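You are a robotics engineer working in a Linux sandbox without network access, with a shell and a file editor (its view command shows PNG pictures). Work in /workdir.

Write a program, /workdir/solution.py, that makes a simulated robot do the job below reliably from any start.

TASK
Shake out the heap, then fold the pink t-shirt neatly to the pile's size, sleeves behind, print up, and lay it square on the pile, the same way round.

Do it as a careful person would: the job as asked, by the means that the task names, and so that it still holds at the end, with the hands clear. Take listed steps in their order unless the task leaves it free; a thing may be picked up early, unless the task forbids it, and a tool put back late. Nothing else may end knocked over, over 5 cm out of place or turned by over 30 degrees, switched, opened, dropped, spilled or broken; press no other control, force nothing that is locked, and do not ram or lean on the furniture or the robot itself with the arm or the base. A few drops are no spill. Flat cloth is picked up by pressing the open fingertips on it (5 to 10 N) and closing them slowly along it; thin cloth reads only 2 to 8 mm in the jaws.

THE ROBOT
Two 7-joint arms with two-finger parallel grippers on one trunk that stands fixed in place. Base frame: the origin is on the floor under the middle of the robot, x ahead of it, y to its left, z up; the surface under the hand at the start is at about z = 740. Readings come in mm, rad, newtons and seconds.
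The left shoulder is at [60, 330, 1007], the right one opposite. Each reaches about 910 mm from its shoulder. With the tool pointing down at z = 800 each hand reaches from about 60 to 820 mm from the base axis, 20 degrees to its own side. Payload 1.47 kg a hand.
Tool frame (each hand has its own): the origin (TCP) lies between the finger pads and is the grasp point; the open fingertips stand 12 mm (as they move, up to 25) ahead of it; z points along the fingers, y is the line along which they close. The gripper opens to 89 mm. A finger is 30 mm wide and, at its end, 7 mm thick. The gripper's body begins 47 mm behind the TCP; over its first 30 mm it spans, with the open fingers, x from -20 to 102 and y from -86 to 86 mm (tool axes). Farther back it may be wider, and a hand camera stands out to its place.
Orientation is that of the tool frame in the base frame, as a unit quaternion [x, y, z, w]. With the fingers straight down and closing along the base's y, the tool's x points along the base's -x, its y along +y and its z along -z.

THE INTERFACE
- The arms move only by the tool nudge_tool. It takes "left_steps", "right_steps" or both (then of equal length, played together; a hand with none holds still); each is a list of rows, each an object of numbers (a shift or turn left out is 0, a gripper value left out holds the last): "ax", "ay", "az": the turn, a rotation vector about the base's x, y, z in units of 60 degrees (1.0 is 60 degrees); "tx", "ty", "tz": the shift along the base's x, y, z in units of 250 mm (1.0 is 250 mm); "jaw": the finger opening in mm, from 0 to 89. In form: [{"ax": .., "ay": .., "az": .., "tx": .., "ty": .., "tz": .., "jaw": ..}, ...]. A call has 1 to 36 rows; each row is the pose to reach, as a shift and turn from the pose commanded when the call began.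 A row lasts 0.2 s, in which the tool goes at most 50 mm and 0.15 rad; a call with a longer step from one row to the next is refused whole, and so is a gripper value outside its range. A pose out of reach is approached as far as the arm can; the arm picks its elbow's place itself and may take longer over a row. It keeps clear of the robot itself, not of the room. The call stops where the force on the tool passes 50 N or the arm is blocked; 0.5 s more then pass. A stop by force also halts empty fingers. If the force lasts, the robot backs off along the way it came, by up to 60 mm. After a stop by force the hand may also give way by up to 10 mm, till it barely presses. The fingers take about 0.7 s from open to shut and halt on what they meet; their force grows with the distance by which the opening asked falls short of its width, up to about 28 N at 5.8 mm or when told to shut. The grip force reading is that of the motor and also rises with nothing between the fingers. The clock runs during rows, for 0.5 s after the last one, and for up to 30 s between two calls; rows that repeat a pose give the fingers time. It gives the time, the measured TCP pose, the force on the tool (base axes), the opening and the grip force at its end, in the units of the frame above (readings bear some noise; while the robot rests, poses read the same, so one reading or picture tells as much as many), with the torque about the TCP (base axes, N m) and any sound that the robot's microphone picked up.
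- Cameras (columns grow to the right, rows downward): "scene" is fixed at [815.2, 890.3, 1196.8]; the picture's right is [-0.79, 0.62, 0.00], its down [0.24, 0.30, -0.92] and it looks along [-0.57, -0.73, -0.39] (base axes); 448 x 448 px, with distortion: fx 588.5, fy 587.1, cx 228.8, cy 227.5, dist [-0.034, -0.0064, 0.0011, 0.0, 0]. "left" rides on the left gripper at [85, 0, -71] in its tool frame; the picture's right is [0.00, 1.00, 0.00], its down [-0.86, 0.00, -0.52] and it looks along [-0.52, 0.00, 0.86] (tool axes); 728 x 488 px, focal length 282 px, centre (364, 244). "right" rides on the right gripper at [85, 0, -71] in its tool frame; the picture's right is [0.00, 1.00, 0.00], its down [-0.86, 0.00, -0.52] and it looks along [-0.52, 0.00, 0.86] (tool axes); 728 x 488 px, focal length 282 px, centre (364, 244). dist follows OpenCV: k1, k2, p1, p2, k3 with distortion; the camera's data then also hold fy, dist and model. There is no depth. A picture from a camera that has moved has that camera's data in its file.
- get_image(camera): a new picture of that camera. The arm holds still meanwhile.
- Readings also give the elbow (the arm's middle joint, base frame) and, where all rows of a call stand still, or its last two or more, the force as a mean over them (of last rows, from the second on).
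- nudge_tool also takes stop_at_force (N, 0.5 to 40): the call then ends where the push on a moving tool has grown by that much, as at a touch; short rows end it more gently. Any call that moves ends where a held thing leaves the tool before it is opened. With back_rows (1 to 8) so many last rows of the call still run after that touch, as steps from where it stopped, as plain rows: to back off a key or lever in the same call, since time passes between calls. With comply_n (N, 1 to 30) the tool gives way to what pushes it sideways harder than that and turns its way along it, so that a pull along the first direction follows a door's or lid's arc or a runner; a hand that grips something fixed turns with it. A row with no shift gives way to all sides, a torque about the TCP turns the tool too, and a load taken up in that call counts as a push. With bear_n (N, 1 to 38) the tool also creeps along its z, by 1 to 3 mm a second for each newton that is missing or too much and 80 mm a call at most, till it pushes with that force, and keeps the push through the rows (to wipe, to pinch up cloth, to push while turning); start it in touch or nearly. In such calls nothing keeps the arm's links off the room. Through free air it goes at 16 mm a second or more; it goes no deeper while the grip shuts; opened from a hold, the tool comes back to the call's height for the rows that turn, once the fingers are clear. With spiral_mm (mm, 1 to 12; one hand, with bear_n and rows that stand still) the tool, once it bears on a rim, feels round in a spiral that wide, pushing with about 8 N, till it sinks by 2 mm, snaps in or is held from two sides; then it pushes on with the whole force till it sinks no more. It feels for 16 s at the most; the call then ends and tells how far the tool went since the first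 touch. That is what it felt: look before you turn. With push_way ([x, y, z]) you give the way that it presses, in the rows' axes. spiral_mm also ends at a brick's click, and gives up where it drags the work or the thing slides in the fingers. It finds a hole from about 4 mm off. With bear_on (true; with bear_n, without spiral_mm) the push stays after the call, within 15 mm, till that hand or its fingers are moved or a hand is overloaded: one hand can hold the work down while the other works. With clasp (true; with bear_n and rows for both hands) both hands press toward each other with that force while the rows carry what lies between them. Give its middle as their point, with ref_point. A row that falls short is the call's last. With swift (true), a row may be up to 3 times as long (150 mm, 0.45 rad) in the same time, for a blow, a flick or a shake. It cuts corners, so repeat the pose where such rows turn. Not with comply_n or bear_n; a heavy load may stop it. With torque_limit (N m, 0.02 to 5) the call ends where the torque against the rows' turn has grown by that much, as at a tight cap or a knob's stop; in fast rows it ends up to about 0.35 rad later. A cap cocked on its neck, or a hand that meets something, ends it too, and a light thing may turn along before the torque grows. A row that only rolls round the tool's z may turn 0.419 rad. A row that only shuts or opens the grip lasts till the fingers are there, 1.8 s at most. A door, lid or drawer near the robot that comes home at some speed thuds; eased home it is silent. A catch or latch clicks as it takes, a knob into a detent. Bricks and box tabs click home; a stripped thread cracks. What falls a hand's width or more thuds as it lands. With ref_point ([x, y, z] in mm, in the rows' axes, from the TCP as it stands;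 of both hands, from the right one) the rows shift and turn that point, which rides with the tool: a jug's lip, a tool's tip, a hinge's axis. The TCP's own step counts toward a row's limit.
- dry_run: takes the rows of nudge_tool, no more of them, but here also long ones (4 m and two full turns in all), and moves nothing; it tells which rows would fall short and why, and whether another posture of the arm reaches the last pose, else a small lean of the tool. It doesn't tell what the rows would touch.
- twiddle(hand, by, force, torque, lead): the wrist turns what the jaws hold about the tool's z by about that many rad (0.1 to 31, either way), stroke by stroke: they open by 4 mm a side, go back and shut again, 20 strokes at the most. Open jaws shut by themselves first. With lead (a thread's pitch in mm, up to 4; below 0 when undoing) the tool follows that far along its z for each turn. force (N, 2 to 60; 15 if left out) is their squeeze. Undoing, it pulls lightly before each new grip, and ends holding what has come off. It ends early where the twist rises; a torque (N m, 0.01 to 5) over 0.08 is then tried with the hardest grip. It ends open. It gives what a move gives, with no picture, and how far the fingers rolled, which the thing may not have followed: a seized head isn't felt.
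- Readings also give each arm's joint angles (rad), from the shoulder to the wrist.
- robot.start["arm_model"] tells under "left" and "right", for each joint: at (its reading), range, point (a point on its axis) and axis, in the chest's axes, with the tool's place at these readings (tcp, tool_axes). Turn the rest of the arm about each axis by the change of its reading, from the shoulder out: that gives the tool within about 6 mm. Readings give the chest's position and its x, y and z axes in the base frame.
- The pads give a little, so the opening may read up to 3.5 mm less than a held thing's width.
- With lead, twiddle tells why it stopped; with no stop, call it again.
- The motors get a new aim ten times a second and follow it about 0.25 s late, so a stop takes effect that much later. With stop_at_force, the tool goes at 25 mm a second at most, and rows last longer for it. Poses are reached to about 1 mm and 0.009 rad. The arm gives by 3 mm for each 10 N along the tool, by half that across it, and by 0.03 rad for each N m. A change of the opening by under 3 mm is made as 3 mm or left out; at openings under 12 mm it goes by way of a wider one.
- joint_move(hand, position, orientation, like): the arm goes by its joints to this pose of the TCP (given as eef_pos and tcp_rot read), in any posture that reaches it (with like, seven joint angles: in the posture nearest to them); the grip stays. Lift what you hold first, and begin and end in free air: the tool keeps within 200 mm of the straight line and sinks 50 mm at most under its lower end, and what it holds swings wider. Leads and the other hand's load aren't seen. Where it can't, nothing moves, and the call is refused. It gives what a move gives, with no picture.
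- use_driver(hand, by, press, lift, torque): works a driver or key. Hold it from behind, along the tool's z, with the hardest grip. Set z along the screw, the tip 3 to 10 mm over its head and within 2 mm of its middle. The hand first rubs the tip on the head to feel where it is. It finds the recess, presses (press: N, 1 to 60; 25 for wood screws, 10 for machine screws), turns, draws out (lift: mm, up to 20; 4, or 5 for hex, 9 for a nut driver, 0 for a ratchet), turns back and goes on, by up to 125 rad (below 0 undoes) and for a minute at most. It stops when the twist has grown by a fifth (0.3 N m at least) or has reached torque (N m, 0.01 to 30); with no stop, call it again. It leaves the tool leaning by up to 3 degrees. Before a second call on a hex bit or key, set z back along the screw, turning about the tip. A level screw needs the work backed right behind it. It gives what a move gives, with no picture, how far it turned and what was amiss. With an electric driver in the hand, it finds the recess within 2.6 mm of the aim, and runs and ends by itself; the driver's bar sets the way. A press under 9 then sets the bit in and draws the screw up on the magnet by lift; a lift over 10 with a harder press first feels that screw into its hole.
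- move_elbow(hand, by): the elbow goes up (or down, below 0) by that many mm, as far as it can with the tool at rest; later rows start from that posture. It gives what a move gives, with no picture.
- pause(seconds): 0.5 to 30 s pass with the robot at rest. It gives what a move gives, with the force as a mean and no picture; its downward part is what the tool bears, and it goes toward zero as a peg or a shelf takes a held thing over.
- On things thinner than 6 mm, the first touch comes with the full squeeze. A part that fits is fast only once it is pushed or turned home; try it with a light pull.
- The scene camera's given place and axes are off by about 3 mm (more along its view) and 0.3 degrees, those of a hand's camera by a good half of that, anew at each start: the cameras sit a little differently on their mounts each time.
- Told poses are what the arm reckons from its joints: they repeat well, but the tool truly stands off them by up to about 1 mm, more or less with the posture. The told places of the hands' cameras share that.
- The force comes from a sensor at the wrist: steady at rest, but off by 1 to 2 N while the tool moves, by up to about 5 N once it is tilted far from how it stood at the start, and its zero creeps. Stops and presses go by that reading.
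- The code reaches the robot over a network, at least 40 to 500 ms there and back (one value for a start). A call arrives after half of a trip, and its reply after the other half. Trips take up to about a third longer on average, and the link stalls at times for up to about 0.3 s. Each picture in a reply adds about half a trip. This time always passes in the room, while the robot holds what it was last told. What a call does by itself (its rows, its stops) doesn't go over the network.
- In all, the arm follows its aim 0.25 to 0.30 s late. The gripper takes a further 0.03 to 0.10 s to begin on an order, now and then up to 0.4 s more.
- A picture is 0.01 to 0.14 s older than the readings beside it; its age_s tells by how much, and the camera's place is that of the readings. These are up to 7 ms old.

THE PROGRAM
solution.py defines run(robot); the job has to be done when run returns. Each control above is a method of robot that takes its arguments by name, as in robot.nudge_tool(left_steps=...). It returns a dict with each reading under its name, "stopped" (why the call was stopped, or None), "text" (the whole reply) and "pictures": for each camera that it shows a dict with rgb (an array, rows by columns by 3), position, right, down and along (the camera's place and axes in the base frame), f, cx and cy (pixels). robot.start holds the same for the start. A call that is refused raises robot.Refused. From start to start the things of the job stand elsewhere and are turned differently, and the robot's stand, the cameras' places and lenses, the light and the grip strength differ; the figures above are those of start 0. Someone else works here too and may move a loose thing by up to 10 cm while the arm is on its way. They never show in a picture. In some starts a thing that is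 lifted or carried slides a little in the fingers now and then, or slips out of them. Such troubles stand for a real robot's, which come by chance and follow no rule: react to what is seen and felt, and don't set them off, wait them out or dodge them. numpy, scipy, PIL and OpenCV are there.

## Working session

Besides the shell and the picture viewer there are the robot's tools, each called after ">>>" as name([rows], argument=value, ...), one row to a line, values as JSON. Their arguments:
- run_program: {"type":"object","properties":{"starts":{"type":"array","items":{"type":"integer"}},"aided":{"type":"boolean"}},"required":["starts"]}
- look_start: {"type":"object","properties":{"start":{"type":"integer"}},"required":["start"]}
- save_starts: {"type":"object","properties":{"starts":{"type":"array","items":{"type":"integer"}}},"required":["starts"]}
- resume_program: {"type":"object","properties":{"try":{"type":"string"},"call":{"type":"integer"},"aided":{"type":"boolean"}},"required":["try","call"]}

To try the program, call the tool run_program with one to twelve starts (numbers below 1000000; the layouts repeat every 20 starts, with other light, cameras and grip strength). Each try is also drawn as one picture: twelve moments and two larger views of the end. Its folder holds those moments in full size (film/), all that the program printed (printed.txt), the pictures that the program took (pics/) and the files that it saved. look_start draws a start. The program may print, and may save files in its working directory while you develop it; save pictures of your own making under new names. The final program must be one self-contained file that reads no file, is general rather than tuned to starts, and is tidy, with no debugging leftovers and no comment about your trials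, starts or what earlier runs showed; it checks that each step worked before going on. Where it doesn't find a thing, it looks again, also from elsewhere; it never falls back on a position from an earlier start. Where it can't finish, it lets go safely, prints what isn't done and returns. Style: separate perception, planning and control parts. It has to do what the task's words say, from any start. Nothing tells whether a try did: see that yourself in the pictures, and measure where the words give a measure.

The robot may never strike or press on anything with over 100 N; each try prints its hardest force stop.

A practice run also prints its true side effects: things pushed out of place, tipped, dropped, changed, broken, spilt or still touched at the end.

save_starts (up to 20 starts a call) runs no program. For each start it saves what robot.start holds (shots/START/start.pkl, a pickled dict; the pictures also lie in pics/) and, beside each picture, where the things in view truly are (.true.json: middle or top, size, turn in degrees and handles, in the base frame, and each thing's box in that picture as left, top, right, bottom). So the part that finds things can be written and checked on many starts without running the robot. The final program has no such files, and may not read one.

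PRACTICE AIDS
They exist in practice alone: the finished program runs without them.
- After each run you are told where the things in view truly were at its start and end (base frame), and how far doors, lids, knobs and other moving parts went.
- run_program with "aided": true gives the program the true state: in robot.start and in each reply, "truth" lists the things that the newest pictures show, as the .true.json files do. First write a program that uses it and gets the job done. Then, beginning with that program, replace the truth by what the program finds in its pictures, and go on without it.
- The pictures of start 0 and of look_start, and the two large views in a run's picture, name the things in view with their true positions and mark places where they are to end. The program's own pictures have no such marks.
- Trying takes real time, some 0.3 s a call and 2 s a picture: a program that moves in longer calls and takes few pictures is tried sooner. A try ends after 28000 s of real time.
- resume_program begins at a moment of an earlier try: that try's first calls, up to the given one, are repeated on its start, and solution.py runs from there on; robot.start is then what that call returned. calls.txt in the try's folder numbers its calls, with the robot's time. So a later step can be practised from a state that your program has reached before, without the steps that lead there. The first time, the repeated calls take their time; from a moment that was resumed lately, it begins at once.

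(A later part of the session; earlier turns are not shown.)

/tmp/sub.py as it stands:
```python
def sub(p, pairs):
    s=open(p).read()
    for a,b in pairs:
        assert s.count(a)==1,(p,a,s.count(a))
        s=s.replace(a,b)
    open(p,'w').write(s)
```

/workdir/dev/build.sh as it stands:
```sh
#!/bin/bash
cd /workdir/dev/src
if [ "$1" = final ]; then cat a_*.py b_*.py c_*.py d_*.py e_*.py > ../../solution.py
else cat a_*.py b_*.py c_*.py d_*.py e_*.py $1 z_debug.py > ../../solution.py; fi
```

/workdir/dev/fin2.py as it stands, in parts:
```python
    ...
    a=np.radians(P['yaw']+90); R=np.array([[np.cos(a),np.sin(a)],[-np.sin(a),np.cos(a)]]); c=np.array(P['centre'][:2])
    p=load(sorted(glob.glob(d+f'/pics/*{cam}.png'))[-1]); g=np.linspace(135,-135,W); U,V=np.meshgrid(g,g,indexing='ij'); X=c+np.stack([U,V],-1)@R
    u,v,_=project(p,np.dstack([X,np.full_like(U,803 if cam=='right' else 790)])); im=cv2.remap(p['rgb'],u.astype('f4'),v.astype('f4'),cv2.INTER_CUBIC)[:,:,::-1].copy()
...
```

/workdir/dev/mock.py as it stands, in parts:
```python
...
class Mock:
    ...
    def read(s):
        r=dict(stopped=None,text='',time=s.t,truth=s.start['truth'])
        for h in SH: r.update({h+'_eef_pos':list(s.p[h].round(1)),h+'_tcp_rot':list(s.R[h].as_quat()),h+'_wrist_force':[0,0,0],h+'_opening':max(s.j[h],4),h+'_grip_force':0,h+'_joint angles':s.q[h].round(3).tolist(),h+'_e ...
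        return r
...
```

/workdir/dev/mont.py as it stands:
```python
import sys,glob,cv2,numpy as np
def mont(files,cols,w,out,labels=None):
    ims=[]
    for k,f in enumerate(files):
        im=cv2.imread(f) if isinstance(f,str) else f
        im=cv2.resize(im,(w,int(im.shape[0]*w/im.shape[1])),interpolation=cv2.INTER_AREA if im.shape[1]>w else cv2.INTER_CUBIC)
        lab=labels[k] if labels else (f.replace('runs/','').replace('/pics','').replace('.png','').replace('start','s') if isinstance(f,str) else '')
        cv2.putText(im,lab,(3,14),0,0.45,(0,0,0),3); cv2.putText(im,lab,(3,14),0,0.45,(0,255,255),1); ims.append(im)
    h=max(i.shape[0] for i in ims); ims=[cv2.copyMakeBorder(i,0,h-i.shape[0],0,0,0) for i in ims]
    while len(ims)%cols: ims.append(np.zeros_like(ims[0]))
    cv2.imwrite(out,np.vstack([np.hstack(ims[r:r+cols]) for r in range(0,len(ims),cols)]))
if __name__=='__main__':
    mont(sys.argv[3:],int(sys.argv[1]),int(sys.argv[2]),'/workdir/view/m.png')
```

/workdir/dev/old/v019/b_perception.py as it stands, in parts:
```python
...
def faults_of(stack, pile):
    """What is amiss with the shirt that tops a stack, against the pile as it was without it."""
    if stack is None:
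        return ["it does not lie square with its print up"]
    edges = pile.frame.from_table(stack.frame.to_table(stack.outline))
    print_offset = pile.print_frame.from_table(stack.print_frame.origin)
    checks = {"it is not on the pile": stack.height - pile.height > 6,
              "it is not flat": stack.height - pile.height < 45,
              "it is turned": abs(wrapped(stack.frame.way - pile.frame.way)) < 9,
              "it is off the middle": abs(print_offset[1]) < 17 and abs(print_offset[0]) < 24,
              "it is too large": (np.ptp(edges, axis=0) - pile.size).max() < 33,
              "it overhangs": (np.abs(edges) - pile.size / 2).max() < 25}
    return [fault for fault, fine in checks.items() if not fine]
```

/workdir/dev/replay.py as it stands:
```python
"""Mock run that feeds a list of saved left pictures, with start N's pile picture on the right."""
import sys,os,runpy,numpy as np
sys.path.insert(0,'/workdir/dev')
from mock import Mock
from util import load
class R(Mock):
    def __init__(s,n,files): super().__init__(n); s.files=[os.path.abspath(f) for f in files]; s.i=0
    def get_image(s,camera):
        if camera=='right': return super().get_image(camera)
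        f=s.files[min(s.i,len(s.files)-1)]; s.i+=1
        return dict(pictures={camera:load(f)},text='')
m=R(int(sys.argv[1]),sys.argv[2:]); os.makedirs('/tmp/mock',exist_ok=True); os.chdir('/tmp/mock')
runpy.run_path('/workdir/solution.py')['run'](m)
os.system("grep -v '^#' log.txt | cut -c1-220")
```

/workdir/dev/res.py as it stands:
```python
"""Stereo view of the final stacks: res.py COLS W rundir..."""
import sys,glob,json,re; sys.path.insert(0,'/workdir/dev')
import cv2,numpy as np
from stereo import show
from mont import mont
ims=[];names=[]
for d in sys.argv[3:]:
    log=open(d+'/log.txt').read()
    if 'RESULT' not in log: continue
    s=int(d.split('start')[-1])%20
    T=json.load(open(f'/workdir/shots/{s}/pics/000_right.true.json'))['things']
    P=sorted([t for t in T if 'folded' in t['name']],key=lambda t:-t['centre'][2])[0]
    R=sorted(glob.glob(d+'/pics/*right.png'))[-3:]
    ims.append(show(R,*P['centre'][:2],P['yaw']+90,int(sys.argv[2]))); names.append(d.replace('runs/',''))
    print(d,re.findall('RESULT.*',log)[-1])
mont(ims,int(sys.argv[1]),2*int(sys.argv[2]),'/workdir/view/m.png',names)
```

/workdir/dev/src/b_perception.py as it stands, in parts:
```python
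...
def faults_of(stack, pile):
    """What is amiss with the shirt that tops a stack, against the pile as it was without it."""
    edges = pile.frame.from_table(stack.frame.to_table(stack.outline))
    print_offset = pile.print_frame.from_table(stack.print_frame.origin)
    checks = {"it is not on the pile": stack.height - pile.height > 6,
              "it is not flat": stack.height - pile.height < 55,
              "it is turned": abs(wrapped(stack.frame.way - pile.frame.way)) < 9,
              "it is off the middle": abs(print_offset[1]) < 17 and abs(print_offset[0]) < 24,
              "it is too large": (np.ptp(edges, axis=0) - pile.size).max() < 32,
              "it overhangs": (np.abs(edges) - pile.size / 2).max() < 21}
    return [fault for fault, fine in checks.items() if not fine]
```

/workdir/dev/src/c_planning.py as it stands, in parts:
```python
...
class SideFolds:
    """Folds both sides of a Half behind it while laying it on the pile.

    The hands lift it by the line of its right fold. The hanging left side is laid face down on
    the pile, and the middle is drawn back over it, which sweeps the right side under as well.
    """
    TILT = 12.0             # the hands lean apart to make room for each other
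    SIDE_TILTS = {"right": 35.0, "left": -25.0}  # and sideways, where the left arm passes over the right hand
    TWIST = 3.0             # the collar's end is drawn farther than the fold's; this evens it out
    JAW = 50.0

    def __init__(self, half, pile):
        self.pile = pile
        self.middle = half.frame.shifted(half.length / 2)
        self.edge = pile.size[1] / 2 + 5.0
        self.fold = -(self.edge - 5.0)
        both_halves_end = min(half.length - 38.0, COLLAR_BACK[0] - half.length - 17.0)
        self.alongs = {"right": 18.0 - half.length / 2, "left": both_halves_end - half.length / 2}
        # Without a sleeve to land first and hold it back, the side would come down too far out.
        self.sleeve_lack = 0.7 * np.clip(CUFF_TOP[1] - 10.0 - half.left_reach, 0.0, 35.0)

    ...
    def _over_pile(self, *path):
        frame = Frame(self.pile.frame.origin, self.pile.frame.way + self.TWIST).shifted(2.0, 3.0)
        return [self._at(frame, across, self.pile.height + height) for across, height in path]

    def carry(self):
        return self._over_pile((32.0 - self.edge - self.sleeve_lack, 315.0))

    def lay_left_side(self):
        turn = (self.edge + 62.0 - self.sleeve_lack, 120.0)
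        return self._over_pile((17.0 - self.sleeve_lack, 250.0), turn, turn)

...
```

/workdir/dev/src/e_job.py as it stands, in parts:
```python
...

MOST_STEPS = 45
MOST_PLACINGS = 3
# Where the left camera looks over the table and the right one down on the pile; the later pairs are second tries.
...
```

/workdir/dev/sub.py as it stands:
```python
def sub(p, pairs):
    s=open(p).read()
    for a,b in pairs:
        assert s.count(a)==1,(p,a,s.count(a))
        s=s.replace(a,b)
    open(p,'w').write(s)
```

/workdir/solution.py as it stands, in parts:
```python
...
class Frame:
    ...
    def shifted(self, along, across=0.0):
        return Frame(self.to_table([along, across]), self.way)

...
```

```bash
cd /workdir; for d in runs/029_*; do echo "${d#runs/029_start} $(grep -E '^LOOK before' $d/log.txt | cut -d' ' -f3) -> $(grep -E '^LOOK after' $d/log.txt | tail -1 | cut -d' ' -f3,5-) $(grep -E '^RESULT' $d/log.txt | cut -c8-) $(grep -E '^Starting|^OVER|^Not' $d/log.txt)" | tr -d ',' ; done; python3 - <<'EOF'
import re
s=open('/workdir/dev/fin2.py').read().replace("[-1]); g=","[int(sys.argv[5]) if len(sys.argv)>5 else -1]); g=")
open('/workdir/dev/fin2.py','w').write(s)
EOF
python3 dev/fin2.py 4 320 029 right -3
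```

```text
1000 818.0 -> 808.0 [[-94 -86] [99 -80] [95 87] [-88 97]] [83.0 4.0] [] h 25 turn 1.9 print [-4.0 8.0] lo [-96.0 -91.0] hi [100.0 96.0] 
1001 827.0 -> 810.0 [[-90 85] [-92 -87] [101 -88] [97 79]] [85.0 -10.0] [] h 22 turn 0.4 print [0.0 -3.0] lo [-93.0 -98.0] hi [102.0 97.0] 
1002 827.0 -> 818.0 [[-92 -77] [93 -84] [99 86] [-73 111]] [90.0 -9.0] [] h 20 turn 4.8 print [3.0 7.0] lo [-94.0 -96.0] hi [96.0 103.0] 
1004 818.0 -> 812.0 [[-69 95] [-94 -83] [77 -91] [105 82]] [98.0 -7.0] [] h 22 turn 1.0 print [6.0 11.0] lo [-93.0 -98.0] hi [105.0 94.0] 
1005 831.0 -> 814.0 [[-86 -91] [51 -116] [96 84] [-78 95]] [88.0 -4.0] ['it is too large' 'it overhangs'] h 24 turn 4.4 print [7.0 6.0] lo [-89.0 -112.0] hi [97.0 99.0]
['it is too large' 'it overhangs'] h 25 turn 5.1 print [9.0 6.0] lo [-86.0 -112.0] hi [99.0 99.0] OVER
1007 823.0 -> 819.0 [[-88 96] [-79 -87] [88 -76] [77 94]] [100.0 -7.0] [] h 25 turn 3.8 print [10.0 3.0] lo [-99.0 -93.0] hi [103.0 94.0] 
1011 823.0 -> 811.0 [[-76 96] [-87 -91] [83 -88] [89 91]] [85.0 -10.0] [] h 22 turn 0.5 print [1.0 -0.0] lo [-96.0 -96.0] hi [95.0 102.0] 
1013 825.0 -> 810.0 [[-97 -83] [71 -88] [73 99] [-105 84]] [87.0 6.0] [] h 25 turn 4.0 print [1.0 10.0] lo [-103.0 -90.0] hi [98.0 99.0] 
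1018 825.0 -> 815.0 [[-80 87] [-89 -87] [99 -86] [99 85]] [93.0 -11.0] [] h 24 turn 3.3 print [5.0 -6.0] lo [-91.0 -92.0] hi [103.0 95.0] 
1037 825.0 -> 819.0 [[-83 -71] [85 -90] [100 94] [-75 108]] [96.0 -4.0] [] h 27 turn -1.3 print [13.0 12.0] lo [-89.0 -98.0] hi [101.0 102.0] 
1039 823.0 -> 813.0 [[-91 -91] [83 -82] [69 90] [-105 82]] [88.0 -5.0] [] h 21 turn 7.2 print [3.0 -3.0] lo [-108.0 -98.0] hi [101.0 95.0] 
1049 840.0 -> 828.0 [[-92 -85] [84 -96] [91 85] [-76 79]] [97.0 -18.0] [] h 26 turn 0.0 print [15.0 4.0] lo [-90.0 -92.0] hi [108.0 91.0] 
```

View /workdir/view/m.png

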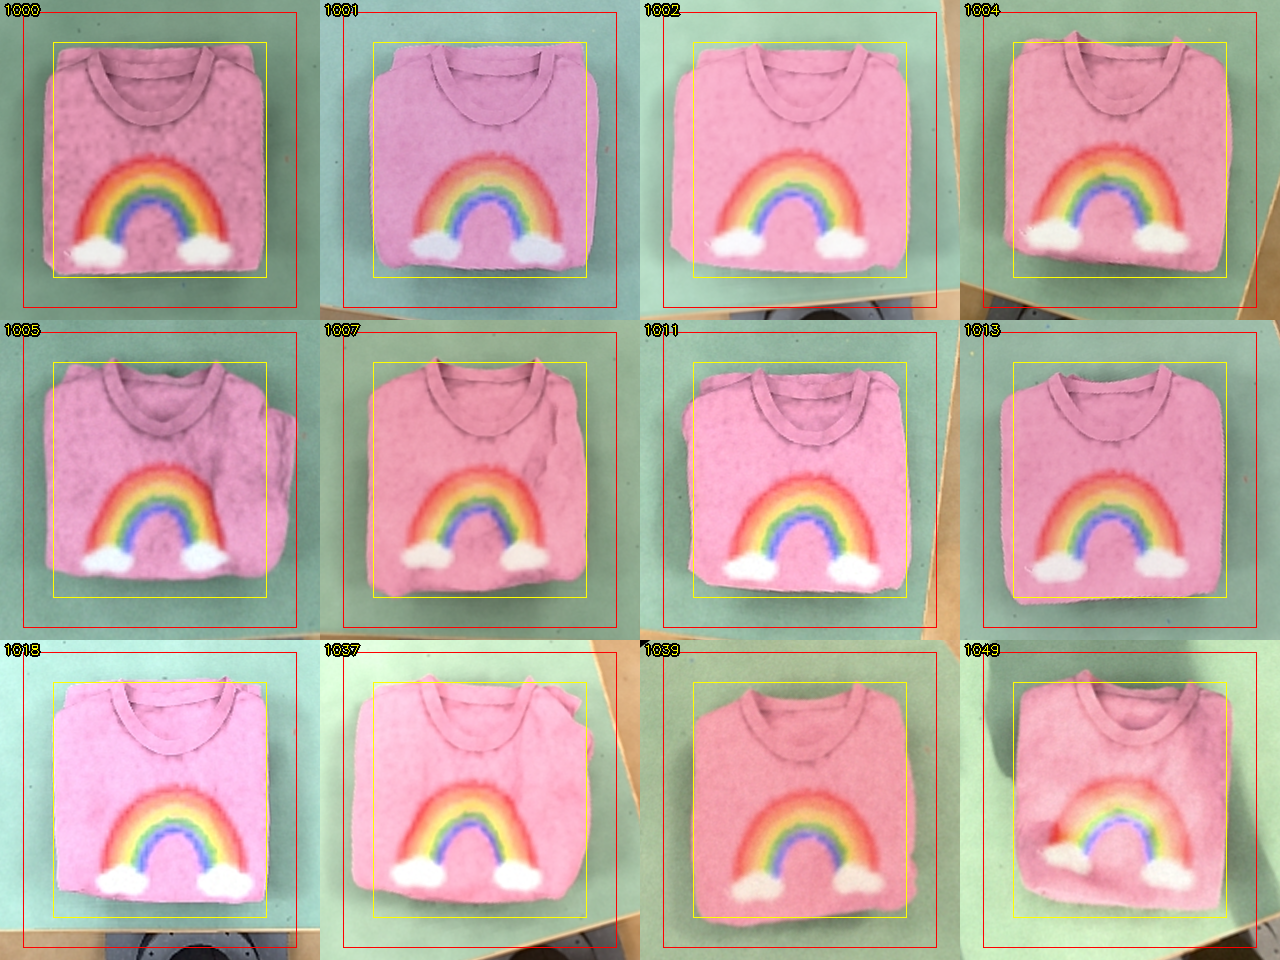

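```bash
cd /workdir; python3 dev/res.py 3 225 runs/029_start{1002,1005,1007,1018,1037,1049} >/dev/null 2>&1; grep -hE "^STEP place" runs/029_*/log.txt | sed -E 's/.*way=([-0-9.]{4}).*float64.([0-9]+).*float64.([0-9]+).*/\1,\2,\3/' | tr '\n' ' '
```

```text
-1.6,198,188 -1.9,201,201 0.23,200,192 -0.4,196,193 0.01,192,191 -2.3,206,192 -1.7,194,195 -1.3,198,197 -2.0,197,201 -0.0,195,199 -2.4,202,192 -3.7,200,197 
```

View /workdir/view/m.png

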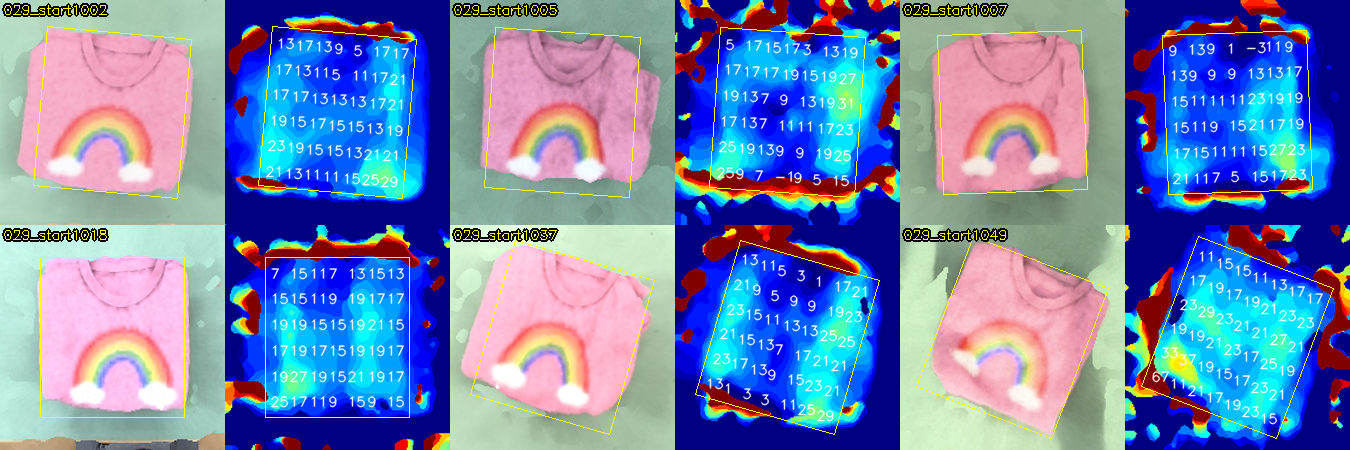

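```bash
cd /workdir/dev && python3 - <<'EOF'
from sub import sub
sub('src/c_planning.py',[
('self.edge = pile.size[1] / 2 + 5.0','self.edge = pile.size[1] / 2'),
('.shifted(2.0, 3.0)','.shifted(2.0, 2.0)')])
sub('src/b_perception.py',[('.max() < 32,','.max() < 28,'),('.max() < 21}','.max() < 19}'),('stack.height - pile.height < 55','stack.height - pile.height < 45')])
sub('src/e_job.py',[('MOST_STEPS = 45','MOST_STEPS = 60'),('MOST_PLACINGS = 3','MOST_PLACINGS = 4')])
EOF
./build.sh; cd /workdir; python3 dev/replay.py 7 $(ls runs/023_start27/pics/*left.png | tail -n +2) | tail -2; dev/build.sh final; python3 -c "
import ast; s=open('solution.py').read(); ast.parse(s); print(max(map(len,s.split('\n'))), '_Spy' in s)"; mkdir -p dev/old/v030; cp dev/src/[a-e]_*.py solution.py dev/old/v030/
```

```text
LOOK after 817.0 765.0 [[-46, 339], [132, 245], [188, 369], [117, 441]] [157.0, 264.0]
The shirt lies folded on the pile.
119 False
```

>>> run_program(starts=[212,213,214,215,216,217,218,219,220,223,225,229])

```text
start 212: the program ran to its end; ended at 448 s after 150 calls; force stops 0; side effects: none; picture: runs/030_start212/film.png
truly, at the start (base frame, mm): pink t-shirt middle [524.0, 390.0, 763.0], its own corners (two of the hem, then the upper outer ends) [[575.0, 466.0, 742.0], [483.0, 459.0, 755.0], [424.0, 414.0, 750.0], [620.0, 341.0, 741.0]], the middle of its top edge [425.0, 340.0, 753.0], 24% lying open; folded pink t-shirt middle [490.0, 41.0, 770.0], turned -81.0 degrees; folded pink t-shirt middle [495.0, 50.0, 750.0], turned -84.0 degrees
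truly, at the end (base frame, mm): pink t-shirt middle [486.0, 40.0, 791.0], its own corners (two of the hem, then the upper outer ends) [[574.0, 94.0, 782.0], [553.0, 25.0, 783.0], [496.0, 66.0, 786.0], [498.0, 19.0, 782.0]], the middle of its top edge [582.0, 56.0, 787.0], 30% lying open; folded pink t-shirt middle [490.0, 41.0, 770.0], turned -81.0 degrees; folded pink t-shirt middle [495.0, 50.0, 750.0], turned -84.0 degrees
Starting afresh: the cloth has left the fingers
The shirt lies folded on the pile.

start 213: the program ran to its end; ended at 239 s after 96 calls; force stops 0; side effects: none; picture: runs/030_start213/film.png
truly, at the start (base frame, mm): pink t-shirt middle [519.0, 389.0, 765.0], its own corners (two of the hem, then the upper outer ends) [[539.0, 365.0, 741.0], [619.0, 358.0, 741.0], [577.0, 332.0, 745.0], [469.0, 424.0, 748.0]], the middle of its top edge [551.0, 286.0, 742.0], 25% lying open; folded pink t-shirt middle [524.0, 71.0, 770.0], turned -109.0 degrees; folded pink t-shirt middle [527.0, 74.0, 750.0], turned -112.0 degrees
truly, at the end (base frame, mm): pink t-shirt middle [513.0, 76.0, 791.0], its own corners (two of the hem, then the upper outer ends) [[609.0, 75.0, 782.0], [562.0, 21.0, 783.0], [542.0, 92.0, 786.0], [516.0, 66.0, 782.0]], the middle of its top edge [600.0, 35.0, 786.0], 30% lying open; folded pink t-shirt middle [524.0, 71.0, 770.0], turned -109.0 degrees; folded pink t-shirt middle [527.0, 74.0, 750.0], turned -112.0 degrees
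The shirt lies folded on the pile.

start 214: the program ran to its end; ended at 512 s after 183 calls; force stops 0; side effects: none; picture: runs/030_start214/film.png
truly, at the start (base frame, mm): pink t-shirt middle [529.0, 371.0, 763.0], its own corners (two of the hem, then the upper outer ends) [[505.0, 283.0, 742.0], [590.0, 318.0, 755.0], [631.0, 380.0, 750.0], [423.0, 386.0, 741.0]], the middle of its top edge [607.0, 451.0, 753.0], 24% lying open; folded pink t-shirt middle [497.0, 39.0, 770.0], turned -102.0 degrees; folded pink t-shirt middle [501.0, 42.0, 750.0], turned -105.0 degrees
truly, at the end (base frame, mm): pink t-shirt middle [481.0, 40.0, 793.0], its own corners (two of the hem, then the upper outer ends) [[565.0, 13.0, 782.0], [555.0, -27.0, 782.0], [512.0, 54.0, 795.0], [467.0, 20.0, 782.0]], the middle of its top edge [570.0, 36.0, 797.0], 28% lying open; folded pink t-shirt middle [497.0, 39.0, 770.0], turned -102.0 degrees; folded pink t-shirt middle [501.0, 42.0, 750.0], turned -105.0 degrees
Starting afresh: the cloth has left the fingers
The shirt lies folded on the pile.

start 215: the program ran to its end; ended at 1352 s after 516 calls; force stops 0; side effects: none; picture: runs/030_start215/film.png
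truly, at the start (base frame, mm): pink t-shirt middle [516.0, 383.0, 763.0], its own corners (two of the hem, then the upper outer ends) [[468.0, 461.0, 742.0], [436.0, 375.0, 755.0], [452.0, 303.0, 750.0], [600.0, 450.0, 741.0]], the middle of its top edge [520.0, 272.0, 753.0], 24% lying open; folded pink t-shirt middle [498.0, 52.0, 770.0], turned -86.0 degrees; folded pink t-shirt middle [504.0, 58.0, 750.0], turned -89.0 degrees
truly, at the end (base frame, mm): pink t-shirt middle [487.0, 56.0, 790.0], its own corners (two of the hem, then the upper outer ends) [[572.0, 106.0, 782.0], [573.0, 21.0, 785.0], [498.0, 80.0, 786.0], [498.0, 44.0, 782.0]], the middle of its top edge [587.0, 59.0, 787.0], 31% lying open; folded pink t-shirt middle [498.0, 52.0, 770.0], turned -86.0 degrees; folded pink t-shirt middle [504.0, 58.0, 750.0], turned -89.0 degrees
The shirt lies folded on the pile.

start 216: the program ran to its end; ended at 465 s after 161 calls; force stops 0; side effects: none; picture: runs/030_start216/film.png
truly, at the start (base frame, mm): pink t-shirt middle [516.0, 377.0, 763.0], its own corners (two of the hem, then the upper outer ends) [[430.0, 408.0, 742.0], [458.0, 320.0, 755.0], [516.0, 274.0, 750.0], [540.0, 482.0, 741.0]], the middle of its top edge [588.0, 292.0, 753.0], 24% lying open; folded pink t-shirt middle [456.0, 22.0, 770.0], turned -72.0 degrees; folded pink t-shirt middle [459.0, 32.0, 750.0], turned -75.0 degrees
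truly, at the end (base frame, mm): pink t-shirt middle [445.0, 15.0, 791.0], its own corners (two of the hem, then the upper outer ends) [[521.0, 45.0, 782.0], [549.0, 4.0, 782.0], [441.0, 53.0, 790.0], [468.0, -10.0, 782.0]], the middle of its top edge [534.0, 46.0, 787.0], 30% lying open; folded pink t-shirt middle [456.0, 22.0, 770.0], turned -72.0 degrees; folded pink t-shirt middle [459.0, 32.0, 750.0], turned -75.0 degrees
The shirt lies folded on the pile.

start 217: the program ran to its end; ended at 272 s after 96 calls; force stops 0; side effects: none; picture: runs/030_start217/film.png
truly, at the start (base frame, mm): pink t-shirt middle [523.0, 391.0, 765.0], its own corners (two of the hem, then the upper outer ends) [[532.0, 361.0, 741.0], [602.0, 322.0, 741.0], [553.0, 315.0, 745.0], [491.0, 442.0, 748.0]], the middle of its top edge [511.0, 283.0, 742.0], 25% lying open; folded pink t-shirt middle [441.0, 23.0, 770.0], turned -106.0 degrees; folded pink t-shirt middle [445.0, 26.0, 750.0], turned -108.0 degrees
truly, at the end (base frame, mm): pink t-shirt middle [439.0, 29.0, 791.0], its own corners (two of the hem, then the upper outer ends) [[512.0, 15.0, 782.0], [472.0, -50.0, 785.0], [472.0, 35.0, 791.0], [445.0, 6.0, 783.0]], the middle of its top edge [538.0, 2.0, 786.0], 30% lying open; folded pink t-shirt middle [441.0, 23.0, 770.0], turned -106.0 degrees; folded pink t-shirt middle [445.0, 26.0, 750.0], turned -108.0 degrees
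The shirt lies folded on the pile.

start 218: the program ran to its end; ended at 257 s after 96 calls; force stops 0; side effects: none; picture: runs/030_start218/film.png
truly, at the start (base frame, mm): pink t-shirt middle [533.0, 388.0, 765.0], its own corners (two of the hem, then the upper outer ends) [[512.0, 364.0, 741.0], [516.0, 284.0, 741.0], [484.0, 322.0, 745.0], [561.0, 441.0, 748.0]], the middle of its top edge [435.0, 342.0, 742.0], 25% lying open; folded pink t-shirt middle [419.0, 81.0, 770.0], turned -90.0 degrees; folded pink t-shirt middle [425.0, 86.0, 750.0], turned -92.0 degrees
truly, at the end (base frame, mm): pink t-shirt middle [414.0, 84.0, 791.0], its own corners (two of the hem, then the upper outer ends) [[508.0, 123.0, 782.0], [508.0, 49.0, 782.0], [410.0, 107.0, 786.0], [427.0, 76.0, 782.0]], the middle of its top edge [505.0, 73.0, 788.0], 31% lying open; folded pink t-shirt middle [420.0, 81.0, 770.0], turned -90.0 degrees; folded pink t-shirt middle [425.0, 86.0, 750.0], turned -92.0 degrees
The shirt lies folded on the pile.

start 219: the program ran to its end; ended at 882 s after 319 calls; force stops 0; side effects: none; picture: runs/030_start219/film.png
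truly, at the start (base frame, mm): pink t-shirt middle [514.0, 380.0, 765.0], its own corners (two of the hem, then the upper outer ends) [[545.0, 383.0, 741.0], [597.0, 444.0, 741.0], [594.0, 395.0, 745.0], [457.0, 359.0, 748.0]], the middle of its top edge [617.0, 347.0, 742.0], 24% lying open; folded pink t-shirt middle [517.0, 80.0, 770.0], turned -126.0 degrees; folded pink t-shirt middle [518.0, 84.0, 750.0], turned -129.0 degrees
truly, at the end (base frame, mm): pink t-shirt middle [505.0, 92.0, 790.0], its own corners (two of the hem, then the upper outer ends) [[602.0, 73.0, 782.0], [561.0, 27.0, 785.0], [539.0, 99.0, 784.0], [501.0, 85.0, 782.0]], the middle of its top edge [582.0, 36.0, 790.0], 32% lying open; folded pink t-shirt middle [517.0, 80.0, 770.0], turned -126.0 degrees; folded pink t-shirt middle [518.0, 84.0, 750.0], turned -129.0 degrees
The shirt lies folded on the pile.

start 220: the program ran to its end; ended at 1113 s after 426 calls; force stops 0; side effects: none; picture: runs/030_start220/film.png
truly, at the start (base frame, mm): pink t-shirt middle [530.0, 390.0, 765.0], its own corners (two of the hem, then the upper outer ends) [[517.0, 361.0, 741.0], [546.0, 286.0, 741.0], [504.0, 313.0, 745.0], [540.0, 450.0, 748.0]], the middle of its top edge [452.0, 316.0, 742.0], 25% lying open; folded pink t-shirt middle [501.0, 77.0, 770.0], turned -98.0 degrees; folded pink t-shirt middle [506.0, 81.0, 750.0], turned -101.0 degrees
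truly, at the end (base frame, mm): pink t-shirt middle [507.0, 80.0, 791.0], its own corners (two of the hem, then the upper outer ends) [[607.0, 108.0, 781.0], [583.0, 25.0, 782.0], [521.0, 90.0, 786.0], [524.0, 55.0, 782.0]], the middle of its top edge [601.0, 68.0, 787.0], 30% lying open; folded pink t-shirt middle [501.0, 77.0, 770.0], turned -98.0 degrees; folded pink t-shirt middle [506.0, 81.0, 750.0], turned -101.0 degrees
The shirt lies folded on the pile.

start 223: the program ran to its end; ended at 1675 s after 630 calls; force stops 0; side effects: none; picture: runs/030_start223/film.png
truly, at the start (base frame, mm): pink t-shirt middle [516.0, 376.0, 763.0], its own corners (two of the hem, then the upper outer ends) [[427.0, 393.0, 742.0], [468.0, 311.0, 755.0], [533.0, 274.0, 750.0], [524.0, 483.0, 741.0]], the middle of its top edge [601.0, 303.0, 753.0], 24% lying open; folded pink t-shirt middle [509.0, 62.0, 770.0], turned -84.0 degrees; folded pink t-shirt middle [515.0, 70.0, 750.0], turned -87.0 degrees
truly, at the end (base frame, mm): pink t-shirt middle [505.0, 69.0, 790.0], its own corners (two of the hem, then the upper outer ends) [[588.0, 98.0, 782.0], [605.0, 15.0, 782.0], [517.0, 93.0, 789.0], [518.0, 62.0, 782.0]], the middle of its top edge [599.0, 72.0, 788.0], 31% lying open; folded pink t-shirt middle [509.0, 62.0, 770.0], turned -85.0 degrees; folded pink t-shirt middle [515.0, 70.0, 750.0], turned -87.0 degrees
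The shirt lies folded on the pile.

start 225: the program ran to its end; ended at 252 s after 95 calls; force stops 0; side effects: none; picture: runs/030_start225/film.png
truly, at the start (base frame, mm): pink t-shirt middle [530.0, 370.0, 765.0], its own corners (two of the hem, then the upper outer ends) [[514.0, 398.0, 741.0], [437.0, 420.0, 741.0], [483.0, 437.0, 745.0], [572.0, 327.0, 748.0]], the middle of its top edge [517.0, 477.0, 742.0], 24% lying open; folded pink t-shirt middle [458.0, 93.0, 770.0], turned -94.0 degrees; folded pink t-shirt middle [464.0, 98.0, 750.0], turned -96.0 degrees
truly, at the end (base frame, mm): pink t-shirt middle [448.0, 98.0, 790.0], its own corners (two of the hem, then the upper outer ends) [[531.0, 105.0, 782.0], [547.0, 54.0, 782.0], [462.0, 139.0, 792.0], [460.0, 85.0, 782.0]], the middle of its top edge [542.0, 79.0, 789.0], 31% lying open; folded pink t-shirt middle [458.0, 93.0, 770.0], turned -94.0 degrees; folded pink t-shirt middle [464.0, 98.0, 750.0], turned -96.0 degrees
The shirt lies folded on the pile.

start 229: the program ran to its end; ended at 1309 s after 483 calls; force stops 0; side effects: none; picture: runs/030_start229/film.png
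truly, at the start (base frame, mm): pink t-shirt middle [518.0, 388.0, 765.0], its own corners (two of the hem, then the upper outer ends) [[540.0, 366.0, 741.0], [620.0, 364.0, 741.0], [580.0, 335.0, 745.0], [466.0, 420.0, 748.0]], the middle of its top edge [557.0, 288.0, 742.0], 25% lying open; folded pink t-shirt middle [450.0, 79.0, 770.0], turned -111.0 degrees; folded pink t-shirt middle [453.0, 81.0, 750.0], turned -114.0 degrees
truly, at the end (base frame, mm): pink t-shirt middle [444.0, 88.0, 791.0], its own corners (two of the hem, then the upper outer ends) [[537.0, 84.0, 787.0], [480.0, 21.0, 786.0], [463.0, 99.0, 786.0], [453.0, 67.0, 782.0]], the middle of its top edge [536.0, 49.0, 783.0], 32% lying open; folded pink t-shirt middle [450.0, 79.0, 770.0], turned -112.0 degrees; folded pink t-shirt middle [453.0, 81.0, 750.0], turned -114.0 degrees
The shirt lies folded on the pile.
```

```bash
cd /workdir; python3 dev/seq.py 030 | sed -E 's/ [0-9]{3}:/ /g; s/it is //g; s/\. / /g; s/\.\]/]/g; s/  +/ /g'; python3 dev/fin2.py 6 225 030
```

```text
212 pile err [ 2 -0] -1.6 h40 [189 172] .26 .35 .55 .45 .48 .68 .70 .51 .93 half(197,192,-2) 
 187 INSPECT [] h23 turn 2.1 print [7 1] over [ 6 -11] [8 7] sq 0.89
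213 pile err [-3 -1] -1.0 h34 [188 170] .26 .35 .66 .49 .93 half(193,188,-0) 
 122 INSPECT [] h23 turn 2.0 print [ 0 -2] over [-4 -8] [ 0 13] sq 0.89
214 pile err [-3 -0] -1.2 h35 [190 172] .25 .39 .18 .34 .44 .45 .74 .47 .88 .57 .86 .92 half(192,168,-3) 
 222 INSPECT [] h28 turn 3.7 print [-16 7] over [-11 -3] [-6 2] sq 0.88
215 pile err [-3 -1] -1.9 h45 [186 167] .27 .30 .30 .49 .60 .74 .71 .50 .90 .53 .81 .91 half(204,196,-4) 
 219 INSPECT ['too large', 'it overhangs'] h23 turn 6.0 print [0 6] over [-6 -9] [ 9 22] sq 0.86 
 222 INSPECT ['too large', 'it overhangs'] h23 turn 5.3 print [1 5] over [ -4 -10] [11 22] sq 0.86 none 
 228 INSPECT ['too large'] h21 turn 7.7 print [-2 3] over [-11 -13] [-3 19] sq 0.88 none .32 .37 .38 .58 .36 .72 .72 .50 .91 half(199,193,-1) 
 396 INSPECT ['it overhangs'] h21 turn 0.4 print [4 9] over [ 7 -5] [ 7 20] sq 0.89 
 399 INSPECT ['it overhangs'] h22 turn 1.2 print [5 9] over [ 9 -4] [ 9 20] sq 0.90 none 
 405 INSPECT [] h20 turn 0.9 print [3 8] over [-2 -8] [ 3 17] sq 0.89 none .33 .52 .51 .67 .68 .48 .89 .57 .90 half(199,190,-1) 
 572 INSPECT [] h24 turn 4.6 print [-0 2] over [-3 -9] [ 5 15] sq 0.88
216 pile err [ 1 -2] -1.6 h36 [193 174] .26 .32 .54 .39 .72 .72 .51 .92 .58 .88 half(197,166,-4) 
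 197 INSPECT [] h29 turn 4.6 print [-4 -3] over [-8 -8] [-2 -0] sq 0.87
217 pile err [1 4] -0.8 h36 [193 174] .26 .36 .71 .49 .91 half(202,193,-1) 
 122 INSPECT [] h26 turn 5.0 print [ 8 10] over [-0 -3] [ 7 11] sq 0.89
218 pile err [ 4 -1] -1.2 h39 [192 170] .26 .37 .68 .51 .94 half(198,197,-3) 
 124 INSPECT [] h29 turn 3.1 print [-0 2] over [ 1 -8] [ 0 14] sq 0.90
219 pile err [-3 -1] -0.3 h38 [191 171] .26 .48 .68 .50 .93 half(197,192,-0) 
 122 INSPECT ['turned', 'too large', 'it overhangs'] h19 turn 9.4 print [-10 -4] over [-19 -11] [-2 20] sq 0.85 
 125 INSPECT ['too large', 'it overhangs'] h19 turn 8.9 print [-10 -4] over [-18 -11] [ 0 20] sq 0.85 none 
 131 INSPECT ['turned', 'too large'] h20 turn 9.2 print [-10 -3] over [-19 -13] [-2 18] sq 0.81 none .30 .36 .32 .35 .28 .70 .40 .68 .73 .52 .86 half(205,166,70) .88 .89 half(200,192,-0) 
 370 INSPECT [] h21 turn 7.1 print [-6 -3] over [-12 -7] [-2 19] sq 0.90
220 pile err [-2 -0] -1.1 h46 [187 168] .26 .39 .69 .52 .86 .89 half(198,200,-1) half(197,202,-1) 
 146 INSPECT ['too large'] h28 turn 7.7 print [5 2] over [-12 -15] [ 4 19] sq 0.83 
 150 INSPECT ['too large', 'it overhangs'] h26 turn 7.5 print [6 3] over [-12 -16] [ 8 20] sq 0.83 none 
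 156 INSPECT ['turned', 'too large', 'it overhangs'] h27 turn 10.9 print [ 2 -0] over [-16 -22] [ 1 14] sq 0.82 none .34 .42 .40 .72 .50 .90 half(208,204,-3) 
 287 INSPECT ['it overhangs'] h24 turn 3.7 print [17 8] over [-0 -0] [14 21] sq 0.87 
 290 INSPECT ['it overhangs'] h21 turn 3.8 print [16 8] over [ 0 -1] [16 22] sq 0.88 none 
 296 INSPECT [] h24 turn 5.3 print [16 6] over [-3 -5] [ 6 17] sq 0.88 none .32 .59 .43 .65 .69 .51 .88 .61 .84 .90 half(200,194,-2) 
 477 INSPECT [] h22 turn -2.2 print [11 12] over [ 6 -9] [16 16] sq 0.88
223 pile err [-0 0] -1.7 h47 [186 169] .26 .29 .52 .31 .57 .44 .73 .70 .52 .92 .60 .93 half(197,189,-3) 
 219 INSPECT ['it overhangs'] h23 turn 1.2 print [-1 1] over [-1 -6] [ 8 20] sq 0.89 
 222 INSPECT ['it overhangs'] h20 turn 1.6 print [-1 1] over [-3 -7] [10 20] sq 0.89 none 
 228 INSPECT [] h21 turn 2.2 print [-2 -1] over [ -5 -11] [-10 17] sq 0.90 none .34 .52 .44 .69 .71 .48 .93 half(197,183,-2) 
 369 INSPECT ['too large'] h27 turn 1.2 print [-0 2] over [ 2 -15] [ 6 17] sq 0.89 
 372 INSPECT ['too large'] h26 turn 0.2 print [1 3] over [ 4 -15] [ 8 17] sq 0.89 none 
 378 INSPECT ['too large', 'it overhangs'] h25 turn 3.7 print [-2 -0] over [ -4 -19] [-10 14] sq 0.89 none .32 .36 .46 .68 .72 .47 .92 half(195,177,-2) 
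 516 INSPECT ['too large'] h26 turn 4.9 print [ 2 -4] over [ -1 -15] [ 6 15] sq 0.86 
 519 INSPECT ['too large'] h25 turn 4.1 print [ 2 -3] over [ -1 -15] [ 6 16] sq 0.87 none 
 526 INSPECT ['turned', 'too large', 'it overhangs'] h26 turn 9.9 print [-1 -6] over [ -6 -19] [-10 12] sq 0.89 none .31 .51 .48 .69 .56 .94 half(202,176,78) .83 .93 half(197,191,-3) 
 690 INSPECT [] h24 turn -0.4 print [3 2] over [ 6 -6] [ 9 19] sq 0.90
225 pile err [ 0 -1] -0.5 h40 [190 169] .27 .36 .72 .48 .93 half(197,198,-2) 
 120 INSPECT [] h24 turn 3.9 print [-4 -3] over [-7 -4] [ 1 14] sq 0.89
229 pile err [-1 2] -0.5 h43 [190 168] .26 .49 .66 .50 .83 .84 half(208,197,-2) 
 138 INSPECT ['turned', 'too large', 'it overhangs'] h25 turn 12.5 print [-1 3] over [-17 -8] [-0 22] sq 0.85 
 141 INSPECT ['turned', 'too large', 'it overhangs'] h26 turn 12.5 print [1 4] over [-14 -7] [ 4 23] sq 0.85 none 
 148 INSPECT ['turned', 'too large'] h23 turn 14.2 print [-2 1] over [-18 -13] [ 1 18] sq 0.84 none .36 .32 .37 .46 .29 .42 .38 .51 .39 .74 .71 .50 .93 half(197,195,-1) 
 367 INSPECT ['it overhangs'] h28 turn 4.6 print [-6 13] over [-0 -7] [-4 21] sq 0.88 
 370 INSPECT ['too large', 'it overhangs'] h27 turn 4.3 print [-4 13] over [ 1 -6] [-1 22] sq 0.88 none 
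 377 INSPECT ['too large'] h26 turn 7.6 print [-6 10] over [ -1 -13] [-3 17] sq 0.88 none .33 .38 .34 .52 .45 .70 .71 .47 .92 half(199,189,-0) 
 539 INSPECT [] h26 turn 1.6 print [ 3 10] over [-1 -5] [ 3 18] sq 0.88
```

View /workdir/view/m.png

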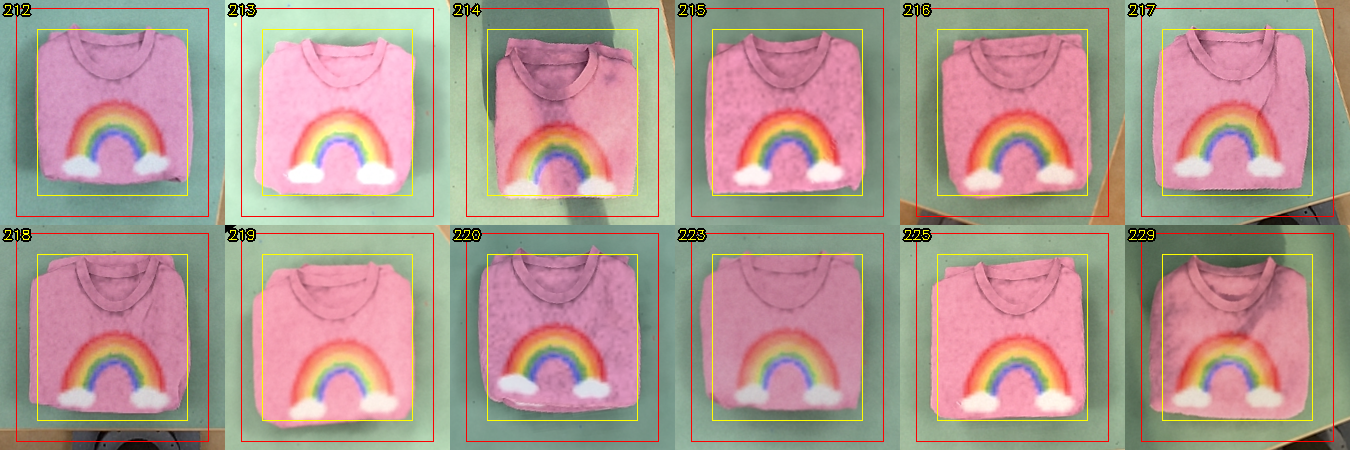

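```bash
cd /workdir/dev && python3 - <<'EOF'
from sub import sub
sub('src/c_planning.py',[
('self.sleeve_lack = 0.7 *','self.sleeve_lack = 0.35 *'),
('(32.0 - self.edge - self.sleeve_lack, 315.0)','(11.0 - self.edge - self.sleeve_lack, 315.0)'),
('(self.edge + 62.0 - self.sleeve_lack, 120.0)','(self.edge + 41.0 - self.sleeve_lack, 120.0)'),
('(17.0 - self.sleeve_lack, 250.0)','(-4.0 - self.sleeve_lack, 250.0)'),
('TWIST = 3.0 ','TWIST = 1.5 '),
])
EOF
./build.sh; cd /workdir; python3 dev/replay.py 19 $(ls runs/030_start219/pics/*left.png | tail -n +2 | head -7) | tail -4 | cut -c1-150; sed -n 1,12p dev/coll.py | cut -c1-160; dev/build.sh final; diff solution.py dev/old/v030/solution.py | grep -c '^<'
```

```text
VERDICT []
LOOK after 817.0 765.0 [[-232, 125], [-71, 244], [-158, 349], [-254, 316]] [-76.0, 275.0]
LOOK after 817.0 765.0 [[-232, 125], [-71, 244], [-158, 349], [-254, 316]] [-76.0, 275.0]
The shirt lies folded on the pile.
import sys,pickle,numpy as np,runpy,os
sys.path.insert(0,'/workdir/dev')
from kin import Kin
am=pickle.load(open('/workdir/shots/0/start.pkl','rb'))['arm_model']
K={h:Kin(am[h]) for h in am}
def segd(a,b,c,d):
    t=np.linspace(0,1,15)[:,None]; P=a+(b-a)*t; Q=c+(d-c)*t
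    return np.linalg.norm(P[:,None]-Q[None],axis=-1).min()
def chain(h,q):
    p,R,_,P=K[h].fk(np.array(q,float))
    return dict(up=(P[0],P[2]),fore=(P[3],P[4]),wr=(P[4],P[6]),hand=(P[6],p-R[:,2]*110))
def clear(ql,qr):
5
```

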